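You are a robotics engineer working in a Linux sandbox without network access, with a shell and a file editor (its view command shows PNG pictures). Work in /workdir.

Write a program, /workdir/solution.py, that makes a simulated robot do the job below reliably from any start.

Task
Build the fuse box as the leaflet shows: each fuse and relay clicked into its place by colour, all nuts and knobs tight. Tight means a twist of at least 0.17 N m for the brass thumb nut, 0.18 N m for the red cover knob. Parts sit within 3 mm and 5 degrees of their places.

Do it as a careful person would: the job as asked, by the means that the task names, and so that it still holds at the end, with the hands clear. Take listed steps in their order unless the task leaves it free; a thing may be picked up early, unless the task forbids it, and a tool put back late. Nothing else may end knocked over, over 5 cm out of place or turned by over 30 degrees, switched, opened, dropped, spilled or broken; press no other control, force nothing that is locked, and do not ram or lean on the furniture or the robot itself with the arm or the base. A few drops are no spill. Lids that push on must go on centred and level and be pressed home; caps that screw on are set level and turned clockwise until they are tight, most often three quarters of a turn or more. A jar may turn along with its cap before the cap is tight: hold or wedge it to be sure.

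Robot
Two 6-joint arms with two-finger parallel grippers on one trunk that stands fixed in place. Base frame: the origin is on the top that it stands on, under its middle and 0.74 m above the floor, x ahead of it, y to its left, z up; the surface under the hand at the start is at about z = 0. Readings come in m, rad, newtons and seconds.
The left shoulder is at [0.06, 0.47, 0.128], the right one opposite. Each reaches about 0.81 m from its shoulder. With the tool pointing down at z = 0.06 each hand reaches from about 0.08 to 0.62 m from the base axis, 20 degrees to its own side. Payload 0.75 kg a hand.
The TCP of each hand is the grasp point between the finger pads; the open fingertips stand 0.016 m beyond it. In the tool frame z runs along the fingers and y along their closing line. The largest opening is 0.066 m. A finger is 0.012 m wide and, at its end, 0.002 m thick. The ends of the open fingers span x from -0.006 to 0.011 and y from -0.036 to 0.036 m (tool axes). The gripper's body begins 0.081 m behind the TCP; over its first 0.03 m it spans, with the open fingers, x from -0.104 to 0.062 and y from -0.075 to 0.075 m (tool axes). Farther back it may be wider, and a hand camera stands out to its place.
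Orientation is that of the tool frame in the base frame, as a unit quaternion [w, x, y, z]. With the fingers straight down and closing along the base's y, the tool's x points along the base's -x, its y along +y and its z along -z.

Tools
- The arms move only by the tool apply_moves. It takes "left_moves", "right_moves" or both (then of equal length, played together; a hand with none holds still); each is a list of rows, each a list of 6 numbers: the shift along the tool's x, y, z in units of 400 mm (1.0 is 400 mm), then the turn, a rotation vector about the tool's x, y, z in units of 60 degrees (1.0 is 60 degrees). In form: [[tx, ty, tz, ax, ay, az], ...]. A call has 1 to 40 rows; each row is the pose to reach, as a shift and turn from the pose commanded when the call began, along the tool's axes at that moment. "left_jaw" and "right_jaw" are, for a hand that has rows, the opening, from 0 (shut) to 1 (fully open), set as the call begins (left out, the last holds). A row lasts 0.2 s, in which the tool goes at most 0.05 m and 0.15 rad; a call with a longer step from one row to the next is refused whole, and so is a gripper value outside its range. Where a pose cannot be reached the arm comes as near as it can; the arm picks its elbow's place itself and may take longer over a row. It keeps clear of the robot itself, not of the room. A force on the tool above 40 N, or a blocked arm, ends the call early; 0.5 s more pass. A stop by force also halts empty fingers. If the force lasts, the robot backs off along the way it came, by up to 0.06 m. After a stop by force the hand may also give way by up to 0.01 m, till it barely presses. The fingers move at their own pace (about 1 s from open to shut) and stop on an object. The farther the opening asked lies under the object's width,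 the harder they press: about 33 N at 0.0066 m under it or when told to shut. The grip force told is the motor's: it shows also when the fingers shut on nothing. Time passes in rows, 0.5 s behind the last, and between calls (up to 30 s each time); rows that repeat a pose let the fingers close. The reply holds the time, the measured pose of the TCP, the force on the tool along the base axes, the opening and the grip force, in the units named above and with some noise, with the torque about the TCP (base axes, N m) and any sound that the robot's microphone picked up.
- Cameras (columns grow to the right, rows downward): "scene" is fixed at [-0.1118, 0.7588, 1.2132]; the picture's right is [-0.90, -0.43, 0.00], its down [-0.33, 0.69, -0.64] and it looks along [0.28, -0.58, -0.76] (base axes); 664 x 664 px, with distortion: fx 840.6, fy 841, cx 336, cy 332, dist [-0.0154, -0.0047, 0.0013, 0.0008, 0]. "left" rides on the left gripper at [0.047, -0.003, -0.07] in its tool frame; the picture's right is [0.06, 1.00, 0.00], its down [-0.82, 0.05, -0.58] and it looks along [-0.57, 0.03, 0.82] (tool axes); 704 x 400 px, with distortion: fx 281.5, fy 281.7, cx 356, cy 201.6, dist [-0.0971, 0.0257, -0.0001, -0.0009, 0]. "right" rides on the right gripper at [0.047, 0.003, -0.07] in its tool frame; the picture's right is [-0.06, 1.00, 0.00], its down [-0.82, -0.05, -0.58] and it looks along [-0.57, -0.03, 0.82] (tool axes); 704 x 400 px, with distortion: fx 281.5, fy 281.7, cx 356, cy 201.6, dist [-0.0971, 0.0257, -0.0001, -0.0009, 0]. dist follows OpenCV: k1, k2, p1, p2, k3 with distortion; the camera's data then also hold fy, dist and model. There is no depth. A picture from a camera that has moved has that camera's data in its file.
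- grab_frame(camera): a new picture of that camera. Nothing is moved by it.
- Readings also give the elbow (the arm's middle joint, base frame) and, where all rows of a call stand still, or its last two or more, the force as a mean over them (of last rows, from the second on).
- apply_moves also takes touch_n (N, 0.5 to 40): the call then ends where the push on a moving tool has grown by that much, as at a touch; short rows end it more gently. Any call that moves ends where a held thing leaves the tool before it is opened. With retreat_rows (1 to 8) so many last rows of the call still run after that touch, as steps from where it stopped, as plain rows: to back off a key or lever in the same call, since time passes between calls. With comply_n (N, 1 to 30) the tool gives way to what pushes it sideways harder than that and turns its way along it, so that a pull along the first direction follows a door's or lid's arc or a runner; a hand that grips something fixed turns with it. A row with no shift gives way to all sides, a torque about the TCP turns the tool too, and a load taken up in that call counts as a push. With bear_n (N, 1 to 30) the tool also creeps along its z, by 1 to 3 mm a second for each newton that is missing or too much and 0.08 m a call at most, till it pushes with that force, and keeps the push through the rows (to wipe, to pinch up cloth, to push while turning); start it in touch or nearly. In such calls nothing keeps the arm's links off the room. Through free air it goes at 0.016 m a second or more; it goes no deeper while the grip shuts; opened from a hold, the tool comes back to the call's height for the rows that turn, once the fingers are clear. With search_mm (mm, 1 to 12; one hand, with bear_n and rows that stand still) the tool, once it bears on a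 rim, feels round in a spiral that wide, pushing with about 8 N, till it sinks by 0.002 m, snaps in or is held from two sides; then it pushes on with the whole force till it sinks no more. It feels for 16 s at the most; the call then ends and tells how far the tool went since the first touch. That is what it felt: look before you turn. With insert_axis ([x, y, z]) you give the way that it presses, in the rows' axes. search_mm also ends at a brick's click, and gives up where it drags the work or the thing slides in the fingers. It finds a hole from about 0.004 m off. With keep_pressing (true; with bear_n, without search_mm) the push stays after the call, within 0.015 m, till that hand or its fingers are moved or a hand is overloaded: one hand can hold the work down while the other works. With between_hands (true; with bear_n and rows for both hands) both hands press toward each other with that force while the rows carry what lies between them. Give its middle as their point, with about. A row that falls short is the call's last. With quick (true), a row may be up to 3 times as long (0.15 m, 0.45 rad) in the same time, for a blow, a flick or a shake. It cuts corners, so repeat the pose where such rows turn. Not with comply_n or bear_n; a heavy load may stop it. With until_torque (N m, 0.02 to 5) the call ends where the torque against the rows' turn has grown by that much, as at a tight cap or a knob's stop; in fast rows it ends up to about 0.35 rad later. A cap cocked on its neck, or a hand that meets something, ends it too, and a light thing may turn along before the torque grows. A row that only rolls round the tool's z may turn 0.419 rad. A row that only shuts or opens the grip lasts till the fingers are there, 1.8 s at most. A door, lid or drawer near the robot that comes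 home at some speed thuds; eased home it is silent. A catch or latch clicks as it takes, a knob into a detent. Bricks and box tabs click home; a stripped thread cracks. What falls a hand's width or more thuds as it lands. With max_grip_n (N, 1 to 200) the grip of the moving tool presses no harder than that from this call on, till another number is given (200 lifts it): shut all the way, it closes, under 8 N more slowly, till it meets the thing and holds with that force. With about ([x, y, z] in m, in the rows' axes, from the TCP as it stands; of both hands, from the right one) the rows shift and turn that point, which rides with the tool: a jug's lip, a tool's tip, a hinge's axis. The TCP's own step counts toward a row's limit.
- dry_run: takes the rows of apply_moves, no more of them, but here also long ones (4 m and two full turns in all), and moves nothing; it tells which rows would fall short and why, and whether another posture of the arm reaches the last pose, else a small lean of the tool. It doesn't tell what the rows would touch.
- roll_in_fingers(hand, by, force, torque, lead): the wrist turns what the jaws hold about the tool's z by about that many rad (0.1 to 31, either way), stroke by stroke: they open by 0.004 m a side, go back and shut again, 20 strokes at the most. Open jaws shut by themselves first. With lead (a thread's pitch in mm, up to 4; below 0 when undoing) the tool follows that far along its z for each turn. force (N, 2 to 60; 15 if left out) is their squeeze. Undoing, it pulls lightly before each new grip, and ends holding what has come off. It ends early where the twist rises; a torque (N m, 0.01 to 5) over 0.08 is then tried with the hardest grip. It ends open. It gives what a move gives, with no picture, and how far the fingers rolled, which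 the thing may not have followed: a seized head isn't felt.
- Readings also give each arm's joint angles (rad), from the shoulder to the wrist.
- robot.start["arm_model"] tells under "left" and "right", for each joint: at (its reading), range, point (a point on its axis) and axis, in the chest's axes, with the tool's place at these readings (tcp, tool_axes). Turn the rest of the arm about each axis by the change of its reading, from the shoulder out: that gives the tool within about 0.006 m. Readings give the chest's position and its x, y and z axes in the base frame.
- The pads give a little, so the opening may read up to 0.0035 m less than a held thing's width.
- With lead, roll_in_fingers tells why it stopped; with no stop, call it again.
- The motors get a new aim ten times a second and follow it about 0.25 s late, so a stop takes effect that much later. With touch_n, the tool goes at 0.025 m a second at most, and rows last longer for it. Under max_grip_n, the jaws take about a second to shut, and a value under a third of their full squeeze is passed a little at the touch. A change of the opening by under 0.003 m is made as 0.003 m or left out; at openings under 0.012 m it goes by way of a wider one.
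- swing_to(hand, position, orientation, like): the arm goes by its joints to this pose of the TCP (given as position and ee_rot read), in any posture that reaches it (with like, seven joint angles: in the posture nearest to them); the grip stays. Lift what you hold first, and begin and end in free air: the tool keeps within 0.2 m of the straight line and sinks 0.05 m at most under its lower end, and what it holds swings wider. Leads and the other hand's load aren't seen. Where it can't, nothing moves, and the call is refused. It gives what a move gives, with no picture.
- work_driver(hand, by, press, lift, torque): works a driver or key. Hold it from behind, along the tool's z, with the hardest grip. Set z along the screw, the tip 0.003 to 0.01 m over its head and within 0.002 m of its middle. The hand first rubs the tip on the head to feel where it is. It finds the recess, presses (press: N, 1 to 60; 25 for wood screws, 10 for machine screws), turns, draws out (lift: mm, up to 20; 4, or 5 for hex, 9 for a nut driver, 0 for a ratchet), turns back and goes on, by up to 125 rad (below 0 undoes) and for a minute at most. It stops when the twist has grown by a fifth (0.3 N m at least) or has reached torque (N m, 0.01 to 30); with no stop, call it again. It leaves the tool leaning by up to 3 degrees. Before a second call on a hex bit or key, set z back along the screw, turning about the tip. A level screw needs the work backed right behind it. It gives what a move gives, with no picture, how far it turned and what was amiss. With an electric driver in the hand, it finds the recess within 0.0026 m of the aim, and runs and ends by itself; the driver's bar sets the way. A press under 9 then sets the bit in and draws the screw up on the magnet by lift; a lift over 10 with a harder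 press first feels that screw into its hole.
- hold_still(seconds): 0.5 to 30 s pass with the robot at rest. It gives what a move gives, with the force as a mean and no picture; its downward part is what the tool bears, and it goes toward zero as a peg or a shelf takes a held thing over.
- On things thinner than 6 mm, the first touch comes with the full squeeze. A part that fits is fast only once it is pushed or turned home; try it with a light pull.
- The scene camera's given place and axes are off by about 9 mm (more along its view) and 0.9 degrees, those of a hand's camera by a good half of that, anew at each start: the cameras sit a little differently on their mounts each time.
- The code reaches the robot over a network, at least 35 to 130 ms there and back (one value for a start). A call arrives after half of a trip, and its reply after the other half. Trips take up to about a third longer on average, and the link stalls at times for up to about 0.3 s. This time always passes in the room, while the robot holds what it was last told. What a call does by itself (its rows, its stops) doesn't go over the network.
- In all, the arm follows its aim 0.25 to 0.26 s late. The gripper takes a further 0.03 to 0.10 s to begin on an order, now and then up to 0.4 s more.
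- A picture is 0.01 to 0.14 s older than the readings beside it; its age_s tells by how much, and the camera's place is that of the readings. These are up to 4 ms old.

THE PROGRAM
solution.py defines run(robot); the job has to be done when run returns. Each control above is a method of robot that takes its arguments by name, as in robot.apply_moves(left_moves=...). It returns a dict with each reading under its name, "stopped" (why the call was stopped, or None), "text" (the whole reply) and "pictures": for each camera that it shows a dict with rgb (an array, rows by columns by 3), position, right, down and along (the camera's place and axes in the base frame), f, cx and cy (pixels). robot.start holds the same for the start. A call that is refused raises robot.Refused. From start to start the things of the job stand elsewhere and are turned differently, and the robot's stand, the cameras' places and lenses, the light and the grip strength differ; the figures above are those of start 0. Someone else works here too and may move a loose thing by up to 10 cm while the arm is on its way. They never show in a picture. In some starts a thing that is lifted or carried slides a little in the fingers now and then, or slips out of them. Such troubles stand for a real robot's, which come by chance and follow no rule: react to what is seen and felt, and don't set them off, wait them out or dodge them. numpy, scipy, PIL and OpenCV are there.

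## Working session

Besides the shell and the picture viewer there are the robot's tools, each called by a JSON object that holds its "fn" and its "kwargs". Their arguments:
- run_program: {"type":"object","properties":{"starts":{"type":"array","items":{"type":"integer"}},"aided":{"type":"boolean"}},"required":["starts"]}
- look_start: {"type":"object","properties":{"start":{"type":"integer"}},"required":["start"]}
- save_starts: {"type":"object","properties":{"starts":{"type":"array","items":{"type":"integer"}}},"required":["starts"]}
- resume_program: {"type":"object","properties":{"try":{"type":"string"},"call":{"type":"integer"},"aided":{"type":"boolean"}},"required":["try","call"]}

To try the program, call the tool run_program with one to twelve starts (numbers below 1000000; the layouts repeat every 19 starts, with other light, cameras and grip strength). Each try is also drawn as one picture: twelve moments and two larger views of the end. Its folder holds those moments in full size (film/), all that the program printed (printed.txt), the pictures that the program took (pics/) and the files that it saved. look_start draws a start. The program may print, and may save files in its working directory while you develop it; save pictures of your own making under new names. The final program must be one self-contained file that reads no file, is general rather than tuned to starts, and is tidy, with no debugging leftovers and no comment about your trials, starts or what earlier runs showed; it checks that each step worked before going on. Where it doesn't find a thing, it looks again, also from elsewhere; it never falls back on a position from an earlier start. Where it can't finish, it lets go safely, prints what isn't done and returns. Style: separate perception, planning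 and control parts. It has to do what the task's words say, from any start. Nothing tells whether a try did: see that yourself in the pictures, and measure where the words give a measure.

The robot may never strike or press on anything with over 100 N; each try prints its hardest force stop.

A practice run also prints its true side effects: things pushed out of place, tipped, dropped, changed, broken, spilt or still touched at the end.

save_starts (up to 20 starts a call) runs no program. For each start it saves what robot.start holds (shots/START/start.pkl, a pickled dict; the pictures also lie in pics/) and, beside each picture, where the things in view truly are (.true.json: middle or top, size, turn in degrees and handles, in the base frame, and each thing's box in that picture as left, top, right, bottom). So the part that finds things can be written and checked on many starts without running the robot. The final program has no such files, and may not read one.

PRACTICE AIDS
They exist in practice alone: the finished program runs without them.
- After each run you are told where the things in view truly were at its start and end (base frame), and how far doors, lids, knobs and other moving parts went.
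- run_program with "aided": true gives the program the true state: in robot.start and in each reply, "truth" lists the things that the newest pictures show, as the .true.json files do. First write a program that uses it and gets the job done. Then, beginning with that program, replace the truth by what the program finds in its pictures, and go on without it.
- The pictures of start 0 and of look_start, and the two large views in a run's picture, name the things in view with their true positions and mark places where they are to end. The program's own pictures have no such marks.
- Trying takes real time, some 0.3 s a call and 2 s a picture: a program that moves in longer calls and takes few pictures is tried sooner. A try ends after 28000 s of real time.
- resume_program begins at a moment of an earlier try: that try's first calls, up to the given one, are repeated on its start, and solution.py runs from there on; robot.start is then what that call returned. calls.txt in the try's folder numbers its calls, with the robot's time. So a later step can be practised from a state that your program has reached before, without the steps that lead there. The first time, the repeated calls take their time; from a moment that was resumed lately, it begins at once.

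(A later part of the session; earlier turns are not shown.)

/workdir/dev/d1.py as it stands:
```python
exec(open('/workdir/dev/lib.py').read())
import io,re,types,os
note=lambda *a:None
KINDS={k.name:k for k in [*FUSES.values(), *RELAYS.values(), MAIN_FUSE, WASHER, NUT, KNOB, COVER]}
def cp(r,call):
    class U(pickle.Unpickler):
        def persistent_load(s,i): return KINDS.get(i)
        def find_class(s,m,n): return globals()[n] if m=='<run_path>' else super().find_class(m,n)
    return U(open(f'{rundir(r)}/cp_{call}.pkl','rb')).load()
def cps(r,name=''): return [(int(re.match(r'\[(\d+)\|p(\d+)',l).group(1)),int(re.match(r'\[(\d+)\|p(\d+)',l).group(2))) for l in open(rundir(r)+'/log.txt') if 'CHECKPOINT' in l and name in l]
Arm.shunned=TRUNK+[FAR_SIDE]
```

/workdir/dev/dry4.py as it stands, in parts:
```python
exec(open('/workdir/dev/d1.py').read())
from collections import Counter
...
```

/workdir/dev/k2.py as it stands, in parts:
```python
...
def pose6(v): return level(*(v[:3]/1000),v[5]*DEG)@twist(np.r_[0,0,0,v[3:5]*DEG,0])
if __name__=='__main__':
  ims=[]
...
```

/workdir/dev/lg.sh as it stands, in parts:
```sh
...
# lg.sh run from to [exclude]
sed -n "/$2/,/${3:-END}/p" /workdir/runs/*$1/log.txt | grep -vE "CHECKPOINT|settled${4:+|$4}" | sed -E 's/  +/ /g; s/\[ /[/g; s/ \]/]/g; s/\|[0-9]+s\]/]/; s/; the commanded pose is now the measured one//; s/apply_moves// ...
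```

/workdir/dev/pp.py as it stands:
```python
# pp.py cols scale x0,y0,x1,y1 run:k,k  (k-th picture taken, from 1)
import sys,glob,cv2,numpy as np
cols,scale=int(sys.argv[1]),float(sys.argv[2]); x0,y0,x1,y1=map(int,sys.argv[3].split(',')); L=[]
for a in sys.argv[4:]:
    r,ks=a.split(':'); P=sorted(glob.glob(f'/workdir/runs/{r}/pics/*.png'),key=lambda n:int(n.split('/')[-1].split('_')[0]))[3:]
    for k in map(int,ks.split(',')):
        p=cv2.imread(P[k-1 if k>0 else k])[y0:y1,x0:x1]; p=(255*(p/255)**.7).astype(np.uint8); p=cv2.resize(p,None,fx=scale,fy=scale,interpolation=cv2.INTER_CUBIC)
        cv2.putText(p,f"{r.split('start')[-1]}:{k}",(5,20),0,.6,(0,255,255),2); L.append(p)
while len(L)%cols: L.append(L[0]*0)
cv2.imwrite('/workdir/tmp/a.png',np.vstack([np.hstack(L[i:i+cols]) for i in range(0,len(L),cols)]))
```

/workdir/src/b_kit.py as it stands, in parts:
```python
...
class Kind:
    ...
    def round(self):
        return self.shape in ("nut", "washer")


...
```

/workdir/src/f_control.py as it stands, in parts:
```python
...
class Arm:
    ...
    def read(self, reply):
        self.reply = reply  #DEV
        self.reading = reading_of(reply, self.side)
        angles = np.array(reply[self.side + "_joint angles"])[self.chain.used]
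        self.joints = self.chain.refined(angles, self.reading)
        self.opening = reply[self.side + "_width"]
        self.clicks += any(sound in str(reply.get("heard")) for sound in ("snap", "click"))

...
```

```bash
cd /workdir; awk '/CHECKPOINT.*part 18/{f=1} f' runs/028_start218/log.txt | grep -v "settled" | sed 's/; the commanded pose is now the measured one//; s/(the readings are from after the stop)//; s/  */ /g' | cut -c1-170 | head -70
```

```text
[711|p102|1425s] CHECKPOINT 711 part 18 (cover)
[711|p102|1425s] STEP part 18 (cover) left -12.000000000000002 0.0
[714|p103|1434s] locate cover [208.9 240. -0.1 -0.1 0. 95.8] [-0.81 -4. -0.14] 107 0.72
[714|p103|1434s] room 121.1
[719|p103|1443s] grasp cover tips [-0.27 -0.83 0.04] w 0.0134 32.9
[722|p104|1449s] hold [-2. 0.6 -0.5 0.5 -1.1 0. ] 45 0.74
[722|p104|1449s] box [205.3 -86.3 -0.1 -0.1 0. -83.7] [-1.2 0.5 -0.2] 272 0.79
[727|p104|1457s] runaway [-0.03 -3.18 6.36 0.17 -5.66 -0.09]
[731|p104|1462s] runaway [ 0.03 3.07 -6.03 -0.18 5.5 0.08]
[733|p104|1464s] runaway [-0.15 4.59 -8.78 -0.11 8.07 0.52]
[736|p104|1468s] dipped [ 4.3 0.2 30. 0. -0.8 -0.1] [2.9, -10.8, 12.7]
[737|p104|1469s] miss [ 4.6 -0. 30. 0. -0.8 -0.1] [-0.2, 2.3, -0.4]
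[738|p104|1474s] < apply_moves stopped in row 17 (left hand): the force on the tool passed its limit at 40 N {}
[739|p104|1474s] SETBACK part 18 (cover) stopped in row 17 (left hand): the force on the tool passed its limit at 40 N 
[739|p104|1474s] CHECKPOINT 739 setback
[743|p105|1481s] find box [ 221.7 -195.9 0.5 0. -0. -75.8] 65 0.26
[745|p106|1490s] find box [ 285.5 -133.3 0.6 0.1 -0.3 -24.4] 78 0.17
[747|p107|1502s] find box [ 313.6 -103.2 0.6 0. 0.2 164.6] 81 0.15
[749|p108|1509s] slid? [-4. -0.8 4.9 -0.9 0.7 0.4] 26 0.45 0.33
[749|p108|1509s] hold [-0. 0.1 0.8 0. 1.2 -0.3] 18 0.33
[749|p108|1509s] SETBACK part 18 (cover) it does not show in the fingers
[749|p108|1509s] CHECKPOINT 749 setback
[753|p109|1521s] find box [ 245.2 -214.9 -0.1 -0.1 0. -79.1] 110 0.4
[755|p110|1530s] find box [ 289.8 -132. 0.6 -0.2 -0.2 -23.1] 71 0.15
[757|p111|1541s] find box [124.5 46.8 -0.1 -0. -0. -14.7] 106 0.14
[758|p111|1548s] < apply_moves stopped in row 16 (left hand): the force on the tool passed its limit at 41 N {}
[759|p111|1549s] SETBACK part 18 (cover) stopped in row 16 (left hand): the force on the tool passed its limit at 41 N 
[759|p111|1549s] CHECKPOINT 759 setback
[763|p112|1556s] find box [ 79.5 -32.5 -0.1 0. 0. 113.6] 87 0.19
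[765|p113|1564s] find box [ 285.2 -133.9 1.2 0.2 -0.4 -24.9] 81 0.17
[767|p114|1576s] find box [146. 43.6 -0.1 0. 0. -23.6] 89 0.12
[768|p114|1584s] < apply_moves stopped in row 16 (left hand): the force on the tool passed its limit at 48 N {}
[769|p114|1585s] SETBACK part 18 (cover) stopped in row 16 (left hand): the force on the tool passed its limit at 48 N 
[769|p114|1585s] CHECKPOINT 769 setback
[773|p115|1591s] find box [108.8 -34.5 -0.1 0. -0. 30.3] 60 0.12
[775|p116|1600s] find box [273.8 57.4 0.4 -0.1 0.2 -33.6] 63 0.13
[777|p117|1612s] find box [269.8 -92.9 0.2 0. -0. 166.8] 55 0.15
[778|p117|1619s] < apply_moves stopped in row 16 (left hand): the force on the tool passed its limit at 44 N {}
[779|p117|1620s] SETBACK part 18 (cover) stopped in row 16 (left hand): the force on the tool passed its limit at 44 N 
[779|p117|1620s] CHECKPOINT 779 setback
[783|p118|1626s] find box [ 203.8 -135.6 0. -0.1 0. 117.3] 72 0.33
[785|p119|1635s] find box [ 290.9 -136.4 0.4 -0.2 -0.2 -24.4] 66 0.14
[787|p120|1647s] find box [148. 41.8 -0.2 0. 0. -23.9] 89 0.12
[788|p120|1654s] < apply_moves stopped in row 17 (left hand): the force on the tool passed its limit at 48 N {}
[789|p120|1655s] SETBACK part 18 (cover) stopped in row 17 (left hand): the force on the tool passed its limit at 48 N 
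[789|p120|1655s] CHECKPOINT 789 setback
[793|p121|1662s] find box [ 227. -130.4 -0.3 -0. 0. 100.5] 69 0.3
[795|p122|1671s] find box [ 290.8 -133.4 0.4 0.2 0.1 -24.5] 82 0.17
[797|p123|1682s] find box [124. 52.7 0.2 0. 0. -17.7] 94 0.12
[798|p123|1690s] < apply_moves stopped in row 17 (left hand): the force on the tool passed its limit at 48 N {}
[799|p123|1691s] SETBACK part 18 (cover) stopped in row 17 (left hand): the force on the tool passed its limit at 48 N 
[799|p123|1691s] CHECKPOINT 799 setback
[803|p124|1697s] find box [ 238.5 -215.8 0. 0. 0. -67.2] 96 0.3
[805|p125|1706s] find box [ 293.1 -135.2 0.6 0.1 0.1 -24.5] 80 0.17
[807|p126|1718s] find box [125.6 52.1 0.3 -0. 0. -17. ] 99 0.13
[808|p126|1725s] < apply_moves stopped in row 16 (left hand): the force on the tool passed its limit at 51 N {}
[809|p126|1726s] SETBACK part 18 (cover) stopped in row 16 (left hand): the force on the tool passed its limit at 51 N 
[809|p126|1726s] CHECKPOINT 809 setback
[813|p127|1732s] find box [130.8 -66.5 -0.2 -0. -0. -68.7] 71 0.14
[815|p128|1741s] find box [ 294. -137.1 -0.2 0.2 0.1 -24.8] 76 0.16
[817|p129|1753s] find box [312.2 -60. -0.2 0.1 -0.1 171. ] 89 0.16
[817|p129|1753s] STOPPED gave up on part 18 (cover)
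[818|p129|1760s] < apply_moves stopped in row 16 (left hand): the force on the tool passed its limit at 49 N {}
[820|p129|1765s] < apply_moves stopped in row 16 (left hand): the force on the tool passed its limit at 40 N {}
[822|p129|1770s] END
```

```bash
cd /workdir/dev; cat > k16.py <<'EOF'
exec(open('/workdir/dev/d1.py').read())
def load(f):
    f=open(f,'rb'); L=[]
    try:
        while 1: L.append(pickle.load(f))
    except EOFError: return L
if __name__=='__main__':
  r=sys.argv[1]; a,b=map(int,sys.argv[2:4]); E=[]
  for m in load(f'/workdir/runs/{r}/nudges.pkl'):
    if a<=m['call']<=b: E.append((m['call'],'nudge',m['before'].round(2),'ask',(m['change']*1000).round(1),'got',((m['got']-m['before'])*1000).round(1)))
  for m in load(f'/workdir/runs/{r}/moves.pkl'):
    if a<=m['call']<=b: E.append((m['call'],'move',m['start'].round(2),m['goal'].round(2),(m['miss']*1000).round(1),m['n']))
  for e in sorted(E,key=lambda e:e[0]): print(re.sub(' +',' ',' '.join(map(str,e))))
EOF
python3 k16.py 028_start218 718 744; sed -n 722,742p ../runs/028_start218/calls.txt | tr '\n' ';'; python3 pp.py 2 0.9 0,0,704,400 028_start218:104,105,108,111
```

```text
718 nudge [ 0.91 -0.2 2.4 0.16 0.8 -0.57] ask [ 0. 15.6 0. 0. 0. 0. ] got [ 0.1 16.4 -1.2 1.9 1.9 -0.2]
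720 move [ 0.91 -0.18 2.4 0.16 0.8 -0.57] [ 0.91 -0.22 2.37 0.15 0.87 -0.56] [-0.3 0.6 -2.2 8.2 5.6 -0.6] 6
721 move [ 0.91 -0.22 2.37 0.15 0.87 -0.56] [ 1.3 0.71 0.76 0.03 1.51 -0.07] [ 0.1 1.5 -3.3 8.5 0.1 -0.2] 17
724 move [ 1.3 0.71 0.77 0.03 1.5 -0.07] [ 1.3 0.74 0.84 0.04 1.42 -0.08] [ -0.1 -0.6 7.3 -15.1 0.1 -1.6] 7
725 nudge [ 1.3 0.72 0.84 0.05 1.42 -0.09] ask [ 0. 12.4 0. -0. 2.3 0. ] got [ 0.3 -0. -0. -1.1 -0. 0.2]
726 nudge [ 1.3 0.72 0.84 0.05 1.42 -0.09] ask [ 0. 12.4 0. -0. 2.3 0. ] got [ 0.1 0.5 -1.6 0. 1.9 0.1]
727 nudge [ 1.3 0.72 0.84 0.05 1.42 -0.09] ask [ 0. 12.7 0. -0. 2. 0. ] got [-0. -3.2 6.4 0.2 -5.7 -0.1]
729 nudge [ 1.3 0.72 0.85 0.05 1.41 -0.09] ask [ 0. 12.6 0. -0. 0. 0. ] got [-0.1 1.3 -2. -0. 0.5 -0. ]
730 nudge [ 1.3 0.72 0.85 0.05 1.41 -0.09] ask [ 0. 12.4 0. -0. 3.1 0. ] got [ 0. 2.7 -5.2 -0.2 5. 0.1]
731 nudge [ 1.3 0.73 0.84 0.05 1.42 -0.09] ask [ 0. 12.4 0. -0. 2.9 0. ] got [ 0. 3.1 -6. -0.2 5.5 0.1]
733 nudge [ 1.3 0.73 0.83 0.04 1.42 -0.09] ask [ 0. 12.4 0. -0. 2.6 0. ] got [-0.2 4.6 -8.8 -0.1 8.1 0.5]
735 nudge [ 1.3 0.73 0.83 0.04 1.43 -0.09] ask [ 0. 12.5 0. -0. 2.8 0. ] got [0. 0. 0. 0. 0. 0.]
736 nudge [ 1.3 0.73 0.83 0.04 1.43 -0.09] ask [ 0. 28.8 0. 0. 0. 0. ] got [ 0.4 6.4 -8.9 -0.2 -4.6 1.4]
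737 nudge [ 1.3 0.74 0.82 0.04 1.43 -0.08] ask [0. 6. 0. 0. 0. 0.] got [ 0.5 2.4 -4.7 -0.3 2.9 0.3]
740 move [ 0.91 -0.25 2.32 0.15 0.91 -0.55] [ 0.91 -0.27 2.29 0.15 0.96 -0.54] [-1.6 -0.1 -1.6 5.7 6.9 1.2] 4
742 move [ 0.91 -0.27 2.29 0.15 0.96 -0.53] [1.32 0.67 0.69 0. 1.91 0.09] [ 0.4 1.7 -1.8 8.4 4.8 1. ] 14
744 move [1.32 0.66 0.7 0.01 1.91 0.09] [ 1.5 0.58 0.88 -0.07 1.66 1.13] [-0.8 -0.3 -6.3 12.2 0.4 -1.2] 13
722 1449.4 s grab_frame;723 1450.9 s swing_to;724 1453.3 s apply_moves;725 1454.6 s apply_moves;726 1456.0 s apply_moves;727 1457.4 s apply_moves;728 1458.2 s swing_to;729 1459.6 s apply_moves;730 1460.9 s apply_moves;731 1462.3 s apply_moves;732 1463.1 s swing_to;733 1464.5 s apply_moves;734 1465.3 s swing_to;735 1466.7 s apply_moves;736 1468.0 s apply_moves;737 1469.4 s apply_moves;738 1473.5 s apply_moves;739 1474.3 s swing_to;740 1476.1 s apply_moves;741 1476.9 s swing_to;742 1480.8 s apply_moves;
```

View /workdir/tmp/a.png

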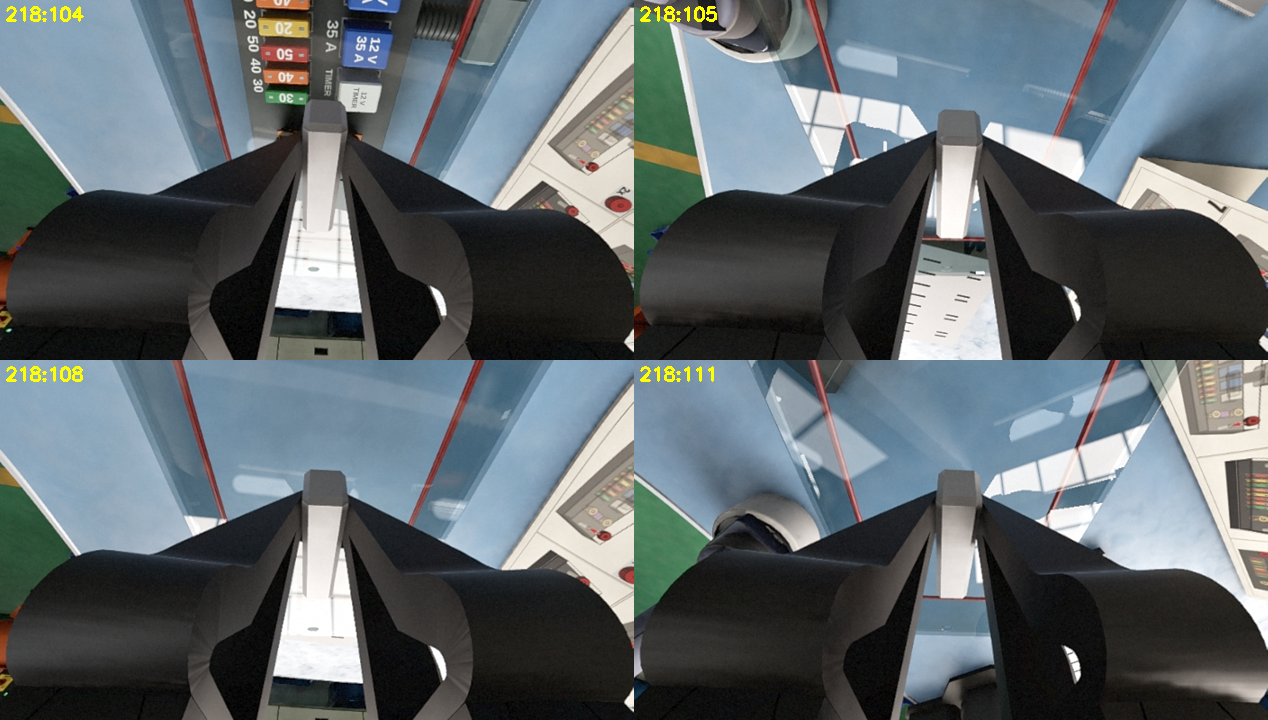

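```bash
cd /workdir; ls; ls src dev exp; wc -l src/*.py
```

```text
__pycache__
dev
exp
pics
runs
shots
solution.py
src
start0
tmp
dev:
ba.py
ba1.py
base0.py
bl.py
box1.py
build.sh
cal1.py
cp.sh
d1.py
d2.py
d3.py
d4.py
d5.py
d6.py
dry.py
dry2.py
dry3.py
dry4.py
ed.py
ends.py
fing.py
hb.py
held.py
hooks.py
jumps.py
k1.py
k10.py
k11.py
k12.py
k13.py
k14.py
k15.py
k16.py
k2.py
k3.py
k4.py
k5.py
k6.py
k7.py
k8.py
k9.py
kin.py
l2.sh
l3.sh
lg.sh
lib.py
lint.py
m1.py
m2.py
m3.py
mock.py
mock2.py
mont.py
mv.py
n2.py
n3.py
n4.py
nu.py
p1.py
p10.py
p11.py
p12.py
p13.py
p14.py
p15.py
p16.py
p17.py
p18.py
p19.py
p2.py
p20.py
p21.py
p22.py
p23.py
p3.py
p4.py
p5.py
p6.py
p7.py
p8.py
p9.py
pk.py
pp.py
sag.py
sc.py
t1.py
t10.py
t2.py
t3.py
t4.py
t5.py
t6.py
t7.py
t8.py
t9.py
v.py
vis0.py
vv.py

exp:
drop1.py
drop2.py
dry.py
e1.py
e2.py
e3.py
e4.py
e5.py
e6.py
full.py
r1.py

src:
a_geometry.py
b_kit.py
c_vision.py
d_models.py
e_arm.py
f_control.py
g_planning.py
g_zhands.py
h_survey.py
i_job.py
   178 src/a_geometry.py
   168 src/b_kit.py
   362 src/c_vision.py
   455 src/d_models.py
   153 src/e_arm.py
   228 src/f_control.py
   505 src/g_planning.py
   147 src/g_zhands.py
   319 src/h_survey.py
   338 src/i_job.py
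  2853 total
```

```bash
cd /workdir; cat src/i_job.py src/g_zhands.py
```

```text
# ======================================================================================
# The job: building the box
# ======================================================================================

ATTEMPTS = 8
HANDLINGS = 6  # of a loose part in one attempt
PROBES = 11  # places tried for a hole, before aiming anew
PRESSES = 23, 29, 33, 36  # N
SNUG, TIGHT = 0.12, 0.19  # N m
NUT_PLAY = 7 * MM  # by which the fingers open between strokes


class Fitter:
    """Fetches, mounts and fastens the parts."""

    def __init__(self, robot):
        self.troubles = Setback, robot.Refused, ValueError, LookupError, cv2.error
        self.bench = Bench()
        self.hands = Hands(robot, self.bench)
        self.lookout = Lookout(self.bench, self.hands)
        self.way = None  # for the part at hand, once the arm that mounts it goes for it

    def complete(self, step):
        """Does one step of the leaflet, trying again after each setback."""
        part = self.bench.next_of(step.kind)
        for _ in range(ATTEMPTS):
            try:
                return self.perform(step, part)
            except self.troubles as trouble:
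                print(f"{step}: {trouble}")
                note('SETBACK', step, trouble); checkpoint(self, 'setback')  #DEV
                with suppress(*self.troubles):
                    self.recover()
        raise Setback(f"gave up on {step}")

    def recover(self):
        """Gets the hand clear and finds the box again."""
        self.hands.notice_loss()
        arm = self.hands.working
        if not self.hands.part and arm.opening < 0.5 * WIDEST:
            arm.open_to(arm.opening + 6 * MM)
        self.hands.withdraw()
        self.lookout.find_box(arm if self.hands.part else self.hands.right)

    def perform(self, step, part):
        """Carries a step on from wherever it stands."""
        self.hands.notice_loss()
        if self.hands.part and (part.astray or not self.way):
            self.lay_aside()
        if part.seat is None and not self.hands.part:
            self.fetch(step, part)
        if part.seat is None:
            self.mount(step)
        if step.kind.shape == "nut":
            self.screw(step, part)
        self.hands.withdraw()
        if not part.fast:
            self.check(step, part)
        if not part.fast and step.kind.shape == "block":
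            self.press_home(part)

    def check(self, step, part):
        """Makes sure that a part shows where it was put."""
        within = {"block": 8 * MM, "nut": 6 * MM}.get(part.kind.shape, 3 * MM)
        seats = [part.seat, *(self.way.seat @ pose for pose in hang_ups(step))]
        seen = self.lookout.see_on_box(self.way.arm, part.kind, seats)
        if seen is None or steps_for(part.seat, seen, within, 5 * DEG) > 1:
            part.pose = self.bench.box @ (part.seat if seen is None else seen)
            part.seat, part.astray = None, seen is None
            raise Setback("it does not show in its place")

    def fetch(self, step, part):
        """Gets a part into the hand that will mount it, by way of the table if need be."""
        self.way = None
        for _ in range(HANDLINGS):
            if part.astray:
                self.lookout.search(part)
            try:
                self.advance(step, part)
            except OutOfReach as trouble:
                note('CORNERED', trouble)  #DEV
                if self.hands.part:
                    raise
                self.hands.draw_out(part)
                self.hands.withdraw()
            if self.hands.part:
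                return
        raise Setback("it does not come to lie well")

    def advance(self, step, part):
        """Handles a loose part once: to right it, to pass it to the other arm, or to mount it."""
        hands = self.hands
        if not stands(part):
            self.take_fallen(part)
            arm, slant = hands.working, slant_of(hands.hold)
            if arm is not hands.right or not turns_in_fingers(part.kind, slant, arm.opening):
                return self.lay_aside()
            hands.straighten()
            way = best_way([arm], step, Part(part.kind, hands.held_pose), self.bench.box)
        else:
            way = best_way(hands.arms, step, part, self.bench.box)
            if not way.direct:
                self.take(part, *easiest_take(hands.arms, part))
                part.passed = True
                return self.lay_aside()
            note('STEP', step, way.arm.side, np.degrees(way.lean), np.degrees(yaw_of(way.seat)))  #DEV
            heading = yaw_of(self.bench.box @ way.seat)
            if part.kind.round:
                bearing = way.arm.chain.bearing(origin(part.pose))
                heading = bearing + np.clip(wrapped(heading - bearing), -1, 1)
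            self.take(part, way.arm, heading, way.lean)
        self.way = way

    def take(self, part, arm, heading, lean):
        """Looks at an upright part and picks it up."""
        solids = self.bench.solids(part)
        grip, _ = roomiest_grip(arm, part, heading, lean, solids)
        self.lookout.locate(arm, part, grip)
        self.hands.grasp(arm, part, *roomiest_grip(arm, part, heading_of(grip), lean, solids))

    def take_fallen(self, part):
        """Looks at a fallen part and picks it up in a grip that lets it be righted."""
        arm, grip, _ = righting_grip(self.hands.arms, part, self.bench.solids(part))
        self.lookout.locate(arm, part, grip)
        _, grip, opening = righting_grip([arm], part, self.bench.solids(part))
        note('RIGHTING', part.pose[2, :3], arm.side, round(heading_of(grip) / DEG), round(lean_of(grip) / DEG), opening)  #DEV
        self.hands.grasp(arm, part, grip, opening)

    def lay_aside(self):
        """Lays the cover back where it was found, and anything else on a free spot."""
        hands, part = self.hands, self.hands.part
        if part.kind is COVER:
            found = alike(self.lookout.places["cover"], yaw_of(hands.held_pose))
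            return hands.set_down(hands.hand_for(found))
        place = partial(resting_place, hands.working, hands.arms, part.kind, hands.hold)
        self.lookout.look_over(hands.working, origin(place(self.bench.solids(part))))
        hands.set_down(place(self.bench.solids(part)))
        part.astray |= part.kind.shape == "block" or abs(slant_of(hands.hold)) > 40 * DEG

    def over_seat(self, height, offset=(0, 0, 0)):
        """The hand's pose that holds the part so high over its seat."""
        return self.hands.hand_for(self.bench.box @ self.way.seat @ shift(*offset[:2], height))

    def from_seat(self):
        """The held part's pose in the frame of its seat."""
        return inverse(self.bench.box @ self.way.seat) @ self.hands.held_pose

    def height(self):
        return self.from_seat()[2, 3]

    def see_both(self, view):
        """Sees the held part and the box in one picture; tells whether it is over its place."""
        self.lookout.see_hold(view)
        return self.lookout.see_box(view) and apart(self.from_seat(), shift()) < 4 * MM

    def take_aim(self, step):
        """Carries the held part over its place, till one picture shows the two in line."""
        arm, kind = self.way.arm, step.kind
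        hover = 1.2 * kind.size[0] if kind.round else 47 * MM if kind is COVER else 12 * MM
        for attempt in range(4):
            self.hands.travel(arm, self.over_seat(step.entry + hover))
            view = arm.look()
            if self.see_both(view):
                if kind is KNOB:
                    self.lookout.see_pillar(view)
                return
            if attempt == 1:
                self.lookout.find_box(arm)
        raise Setback("its place does not show")

    def mount(self, step):
        """Puts the held part into its place and lets it go."""
        self.take_aim(step)
        if step.kind.shape == "nut" and tilt_of(self.hands.hold) > 7 * DEG:
            self.lay_aside()
            raise Setback("it has tipped in the fingers")
        if not self.finds_hole(step):
            if step.kind.shape != "block":
                self.lay_aside()
            raise Setback("it does not go in")
        note('   in', P6(self.from_seat()), self.way.arm.reply[self.way.arm.side + '_contact_force'])  #DEV
        arm, part, seat = self.way.arm, self.hands.part, self.way.seat
        if step.kind.shape == "block":
            part.fast = self.press(self.over_seat(0))
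        elif step.kind.shape == "nut":
            seat = seat @ shift(z=step.kind.thread)
        else:
            arm.move(self.over_seat(MM), speed=0.03)
            note('   down', P6(self.from_seat()), self.way.arm.reply[self.way.arm.side + '_contact_force'])  #DEV
        self.hands.let_go(seat)

    def finds_hole(self, step):
        """Sets the part down at its place and round about, till it goes in."""
        arm, kind, misses = self.way.arm, step.kind, []
        for _ in range(PROBES):
            offset = next_probe(misses)
            point = carry(self.hands.hold, LID_SIZE[2] * Z * (kind is COVER))
            arm.dip(self.over_seat(step.entry, offset), point, 3 * MM,
                    within=0.4 * MM, above=3 * MM + 0.03 * kind.span)
            note('    dipped', P6(self.from_seat()), arm.reply[arm.side + '_contact_force'])  #DEV
            misses.append((offset + origin(self.from_seat())) / 2)
            if self.enters(step, offset, point):
                return True
            note('   miss', P6(self.from_seat()), arm.reply[arm.side + '_contact_force'])  #DEV
            if self.height() > step.entry + 3 * MM:
                break
            if kind.shape == "block" and len(misses) == 3 and self.has_slid():
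                break
        return False

    def has_slid(self):
        """Whether a new picture shows that the part has shifted in the fingers."""
        hold = self.hands.hold
        self.lookout.see_hold(self.way.arm.look())
        return steps_for(hold, self.hands.hold, 2 * MM, 4 * DEG) > 1

    def enters(self, step, offset, point):
        """Lowers the part a little more; tells whether it sank rather than stood on a rim."""
        arm, kind = self.way.arm, step.kind
        if kind.shape == "block":
            arm.move(self.over_seat(min(self.height(), step.entry) - 1.5 * MM, offset), push=8)
            return self.height() < step.entry - 3 * MM
        rim = carry(arm.pose, point)[2] + step.entry - self.height()
        sunk = arm.sink(point, rim - 3.5 * MM - 0.02 * kind.span)
        if sunk and not self.see_both(arm.look()):
            raise Setback("it is off its place")
        if kind.shape == "nut":
            note('    sunk', sunk, P6(self.from_seat()))  #DEV
            arm.move(self.over_seat(self.height() - 2 * MM * sunk, offset), push=4)
            arm.roll(min(1.0, stroke_range(arm)[1]), 1.0, until_torque=SNUG)
            return self.height() < step.entry - 3 * MM
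        top = self.height() + kind.span * abs(self.from_seat()[2, 0])
        if sunk and top < step.entry - 2 * MM:
            return True
        if not kind.span:
            self.hands.correct_depth(np.clip(0.5 * (step.entry - top), -MM, MM))
        return False

    def press(self, home):
        """Pushes down harder and harder, till something clicks or the hand is at this pose."""
        arm, clicks = self.way.arm, self.way.arm.clicks
        for force in PRESSES:
            with suppress(Setback):
                arm.move(shift(z=arm.pose[2, 3] - home[2, 3] - MM) @ home, push=force)
            note('    press', force, arm.reply[arm.side + '_contact_force'], gap(home, arm.pose)[:3] * 1000)  #DEV
            if arm.clicks > clicks or arm.pose[2, 3] < home[2, 3] + MM:
                break
        arm.nudge(np.zeros(6))
        return arm.clicks > clicks

    def press_home(self, part):
        """Presses on a plugged part's top with the shut fingers."""
        arm, kind, seat = self.way.arm, part.kind, self.bench.pose_of(part)
        touch = shift(z=kind.grip_depth) @ grip_on(kind, seat, yaw_of(seat), self.way.lean)
        self.hands.travel(arm, shift(z=20 * MM) @ touch, opening=8 * MM)
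        arm.dip(shift(z=10 * MM) @ touch, FINGERTIP, 6 * MM, within=0.6 * MM)
        part.fast = self.press(touch)
        proud = arm.pose[2, 3] - touch[2, 3]
        self.hands.withdraw()
        if not part.fast and proud > 1.5 * MM:
            raise Setback("it does not click in")

    def regrip(self, step, part, tip):
        """Opens, winds the wrist back and takes the nut again; gives the room for a stroke."""
        arm, kind, opening = self.way.arm, part.kind, part.kind.size[1] + NUT_PLAY
        arm.open_to(opening)
        nut = self.bench.pose_of(part)
        if steps_for(arm.pose, grip_on(kind, nut, heading_of(arm.pose)), 8 * MM, 8 * DEG) > 1:
            self.hands.travel(arm, shift(z=15 * MM) @ grip_on(kind, nut, yaw_of(nut)), opening)
        arm.roll(stroke_range(arm)[0], 2.0)
        view = arm.look()
        self.lookout.see_box(view)
        fit = fit_model([view], model_of(kind), self.bench.pose_of(part), spread_of(1, 0.3, 0.3, 1))
        note('  nut', P6(inverse(self.bench.pose_of(part)) @ fit.pose), round(fit.share, 2))  #DEV
        if fit.share < 0.4:
            self.hands.withdraw()
            self.check(step, part)
            grip = grip_on(kind, self.bench.pose_of(part), heading_of(view.hand))
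            self.hands.travel(arm, grip, opening)
        nut = levelled(fit.pose) if fit.share > 0.55 else self.bench.pose_of(part)
        grip = grip_on(kind, nut, heading_of(arm.pose)) @ frame(ROLL_TIP - tip)
        arm.settle(grip, tip, within=0.6 * MM)
        arm.shut()
        if not arm.holds(kind):
            raise Setback("the fingers missed it")
        return stroke_range(arm)[1]

    def screw(self, step, part):
        """Runs a nut or knob down, stroke by stroke, till it resists the twist that is asked."""
        arm, room, torque = self.way.arm, 0.0, TIGHT + 0.02
        while part.seat[2, 3] > step.seat[2] - 4 * MM:
            if room < 0.8:
                room = self.regrip(step, part, ROLL_TIP)
            turned, snug = arm.roll(room, 1.0, until_torque=SNUG)
            room -= turned
            part.seat = part.seat @ shift(z=-step.kind.pitch * max(turned, 0.5) / (2 * np.pi))
            note('  stroke', round(turned, 2), 'z', round(part.seat[2, 3] * 1000, 1), 'tips', carry(inverse(self.bench.pose_of(part)), carry(arm.pose, ROLL_TIP)) * 1000, arm.reply[arm.side + '_moment'], arm.opening)  #DEV
            if not arm.holds(step.kind):
                raise Setback("it has left the fingers")
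            if snug:
                self.regrip(step, part, FINGERTIP)
                turned, tight = arm.roll(0.7, 0.2, until_torque=torque)
                note('  tighten', round(turned, 3), tight, arm.opening)  #DEV
                room, torque = 0.0, max(torque - 0.01, TIGHT)
                if tight and part.seat[2, 3] > step.seat[2] + 2.5 * MM:
                    raise Setback("it jams before it is down")
                if tight:
                    part.seat, part.fast = self.way.seat, True
                    return arm.open_to(step.kind.size[1] + NUT_PLAY)
        raise Setback("it does not get tight")

    def leave(self):
        """Lays down what is held and takes the hands away."""
        for lay_down in (self.lay_aside, self.hands.put_back):
            with suppress(*self.troubles):
                self.hands.notice_loss()
                if self.hands.part:
                    lay_down()
        with suppress(*self.troubles):
            self.hands.park()


def run(robot):
    """Builds the fuse box, or else stops safely and prints what is not done."""
    fitter, left_to_do = Fitter(robot), list(STEPS)
    try:
        fitter.hands.begin()
        fitter.lookout.survey()
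        while left_to_do:
            fitter.complete(left_to_do[0])
            left_to_do.pop(0)
    except Exception as trouble:
        print(f"Stopped: {trouble!r}")
    fitter.leave()
    if left_to_do:
        print("Not done: " + ", ".join(map(str, left_to_do)))
    else:
        print("The fuse box is built.")
# ======================================================================================
# The job: handling
# ======================================================================================


def pinched(kind, in_tool):
    """The pose in the tool's frame that a part takes between the shut fingers."""
    pitch = np.arctan2(in_tool[0, 2], in_tool[2, 2])
    crosswise = not kind.round and abs(in_tool[1, 0]) > 0.7
    return frame(origin(in_tool) * [1, 0, 1]) @ turn(Y, pitch) @ turn(Z, crosswise * np.pi / 2)


class Hands:
    """The two arms, of which one at a time works in the middle, and the part that it holds."""

    def __init__(self, robot, bench):
        self.arms = self.left, self.right = Arm(robot, "left"), Arm(robot, "right")
        self.bench, self.working = bench, None
        self.part = self.hold = None  # the held part and its pose in the tool's frame

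    def home(self, arm):
        return hand_pose(arm.chain.shoulder * [1, 0.94, 0] + [0.31, 0, 0.2], 0, 0.35)

    def begin(self):
        """Takes both hands to their own sides."""
        for arm in sorted(self.arms, key=lambda arm: abs(arm.reading[1, 3])):
            arm.swing(arm.chain.solve(shift(z=0.03) @ self.home(arm)))

    def park(self):
        if self.working:
            self.travel(self.working, self.home(self.working))
            self.working = None

    def travel(self, arm, goal, opening=WIDEST):
        """Takes a hand to the goal above everything on the way; an empty one opens so far."""
        if self.working is not arm:
            self.park()
        self.working = arm
        if self.part:
            opening = None
            load = np.vstack([gripper_points(arm.opening), points_of(self.part.kind, self.hold)])
        else:
            load = gripper_points(max(opening, arm.opening))
        berth = FOOT_ZONE + 0.11 if self.part else 0.0  # what falls by a pedestal is out of reach
        arm.move(*route(arm, goal, load, self.bench.solids(self.part), berth), opening=opening)

    @property
    def held_pose(self):
        return self.working.pose @ self.hold

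    def hand_for(self, pose):
        """The hand's pose that puts the held part there."""
        return pose @ inverse(self.hold)

    def correct_depth(self, rise):
        """Takes the held part to be so much higher, on the camera's same line of sight."""
        sight = origin(self.hold) - origin(self.working.mount)
        self.hold = frame(sight * rise / (self.working.pose[2, :3] @ sight)) @ self.hold

    def grasp(self, arm, part, grip, opening):
        """Goes down on a part, shuts the fingers, and lifts it if they hold it."""
        kind = part.kind
        room = room_for(grip, opening, self.bench.solids(part))
        note('  room', round(room * 1000, 1))  #DEV
        if room < (MM if part.missed else -2.5 * MM):
            raise OutOfReach("the fingers have no room round it")
        self.travel(arm, shift(z=kind.grip_depth + 12 * MM) @ grip, opening)
        arm.dip(grip, tip_for(kind), 2 * MM if kind is WASHER else 0, within=0.8 * MM)
        lying = part.pose
        if kind is WASHER and lying[2, 3] < self.bench.floor_at(origin(lying)) + 3 * MM:
            arm.sink(FINGERTIP, lying[2, 3] - 8 * MM)
            arm.move(shift(z=arm.pose[2, 3] - grip[2, 3] - MM) @ grip, push=3)
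            lying = levelled(lying, carry(arm.pose, FINGERTIP)[2])
        arm.shut(LIGHT_SQUEEZE if kind is WASHER else FULL_SQUEEZE)
        note('  grasp', kind.name, 'tips', (carry(arm.pose, tip_for(kind)) - carry(grip, tip_for(kind))) * 1000, 'w', arm.opening, arm.reply[arm.side + '_grip_force'])  #DEV
        part.missed = not arm.holds(kind)
        if part.missed:
            arm.open_to(opening)
            part.astray = True
            raise Setback(f"the fingers missed the {kind.name}")
        self.part, self.hold = part, pinched(kind, inverse(arm.pose) @ lying)
        arm.move(shift(z=18 * MM) @ arm.pose, speed=0.04)

    def draw_out(self, part):
        """Slides a part out of a corner with the fingertips pressing lightly on it."""
        arm, solids = nearest_first(self.arms, part)[0], self.bench.solids(part)
        way = way_out(arm, part, solids)
        part.astray, part.missed = True, False
        part.draws.append(unit(way))
        start = drawing_hand(arm, part, way, solids)
        note('  DRAW', arm.side, way * 1000, round(heading_of(start) / DEG), round(lean_of(start) / DEG))  #DEV
        self.travel(arm, shift(z=15 * MM) @ start, 12 * MM if part.kind.round else 5 * MM)
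        arm.settle(shift(z=5 * MM) @ start, FINGERTIP, MM, 2 * MM)
        arm.move(shift(z=-1.5 * MM) @ start, speed=0.02)
        pressing = shift(z=arm.pose[2, 3] - start[2, 3] - 2.5 * MM) @ start
        note('  touched', gap(start, arm.pose)[:3] * 1000, arm.reply[arm.side + '_contact_force'])  #DEV
        arm.move(pressing, frame(way) @ pressing, speed=0.02)

    def straighten(self):
        """Turns the held fuse upright between the fingers."""
        arm, part = self.working, self.part
        hands, upright = straightening(arm, self.hold, self.bench.rack, self.bench.solids(part))
        self.travel(arm, shift(z=10 * MM) @ hands[0])
        part.pose = self.held_pose
        arm.dip(hands[0], PINCH, 0, within=MM)
        arm.shut(SLACK_SQUEEZE)
        arm.look()  #DEV
        arm.move(*hands[1:], speed=0.015)
        note('  straightened', P6(upright), round(slant_of(self.hold) / DEG), gap(hands[-1], arm.pose)[:3] * 1000, arm.reply[arm.side + '_contact_force'], arm.reply[arm.side + '_grip_force']); arm.look()  #DEV
        arm.shut()
        self.hold = inverse(hands[-1]) @ upright
        arm.move(frame((origin(hands[0]) - origin(hands[1])) + 15 * MM * Z) @ hands[-1], speed=0.04)

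    def set_down(self, hand):
        """Lays the held part on the table."""
        arm, part = self.working, self.part
        self.travel(arm, shift(z=15 * MM) @ hand)
        arm.move(hand, speed=0.04)
        note('  laid', part.kind.name, P6(self.held_pose), 'lean', round(lean_of(hand) / DEG), arm.reply[arm.side + '_contact_force'])  #DEV
        self.let_go()
        part.pose = levelled(part.pose, 0)
        self.withdraw()

    def put_back(self):
        self.set_down(self.hand_for(self.part.pose))

    def let_go(self, seat=None):
        part, self.part = self.part, None
        part.pose, part.seat = self.held_pose, seat
        self.working.open_to(self.working.opening + 9 * MM)

    def withdraw(self):
        """Lifts the hand straight up over everything."""
        arm = self.working
        rise = max(POST_SIZE[2] + 8 * MM - carry(arm.pose, FINGERTIP)[2], 0)
        arm.move(shift(z=rise + 5 * MM) @ arm.pose, speed=0.1)
        arm.steady()

    def notice_loss(self):
        """If the held part has slipped out, notes it as lying a little way back."""
        if self.part and not self.working.holds(self.part.kind):
            share = min(1.0, 0.04 / (apart(self.held_pose, self.part.pose) + MM))
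            self.part.pose = levelled(between(self.held_pose, self.part.pose, share), 0)
            self.part.astray = True
            self.part = None
```

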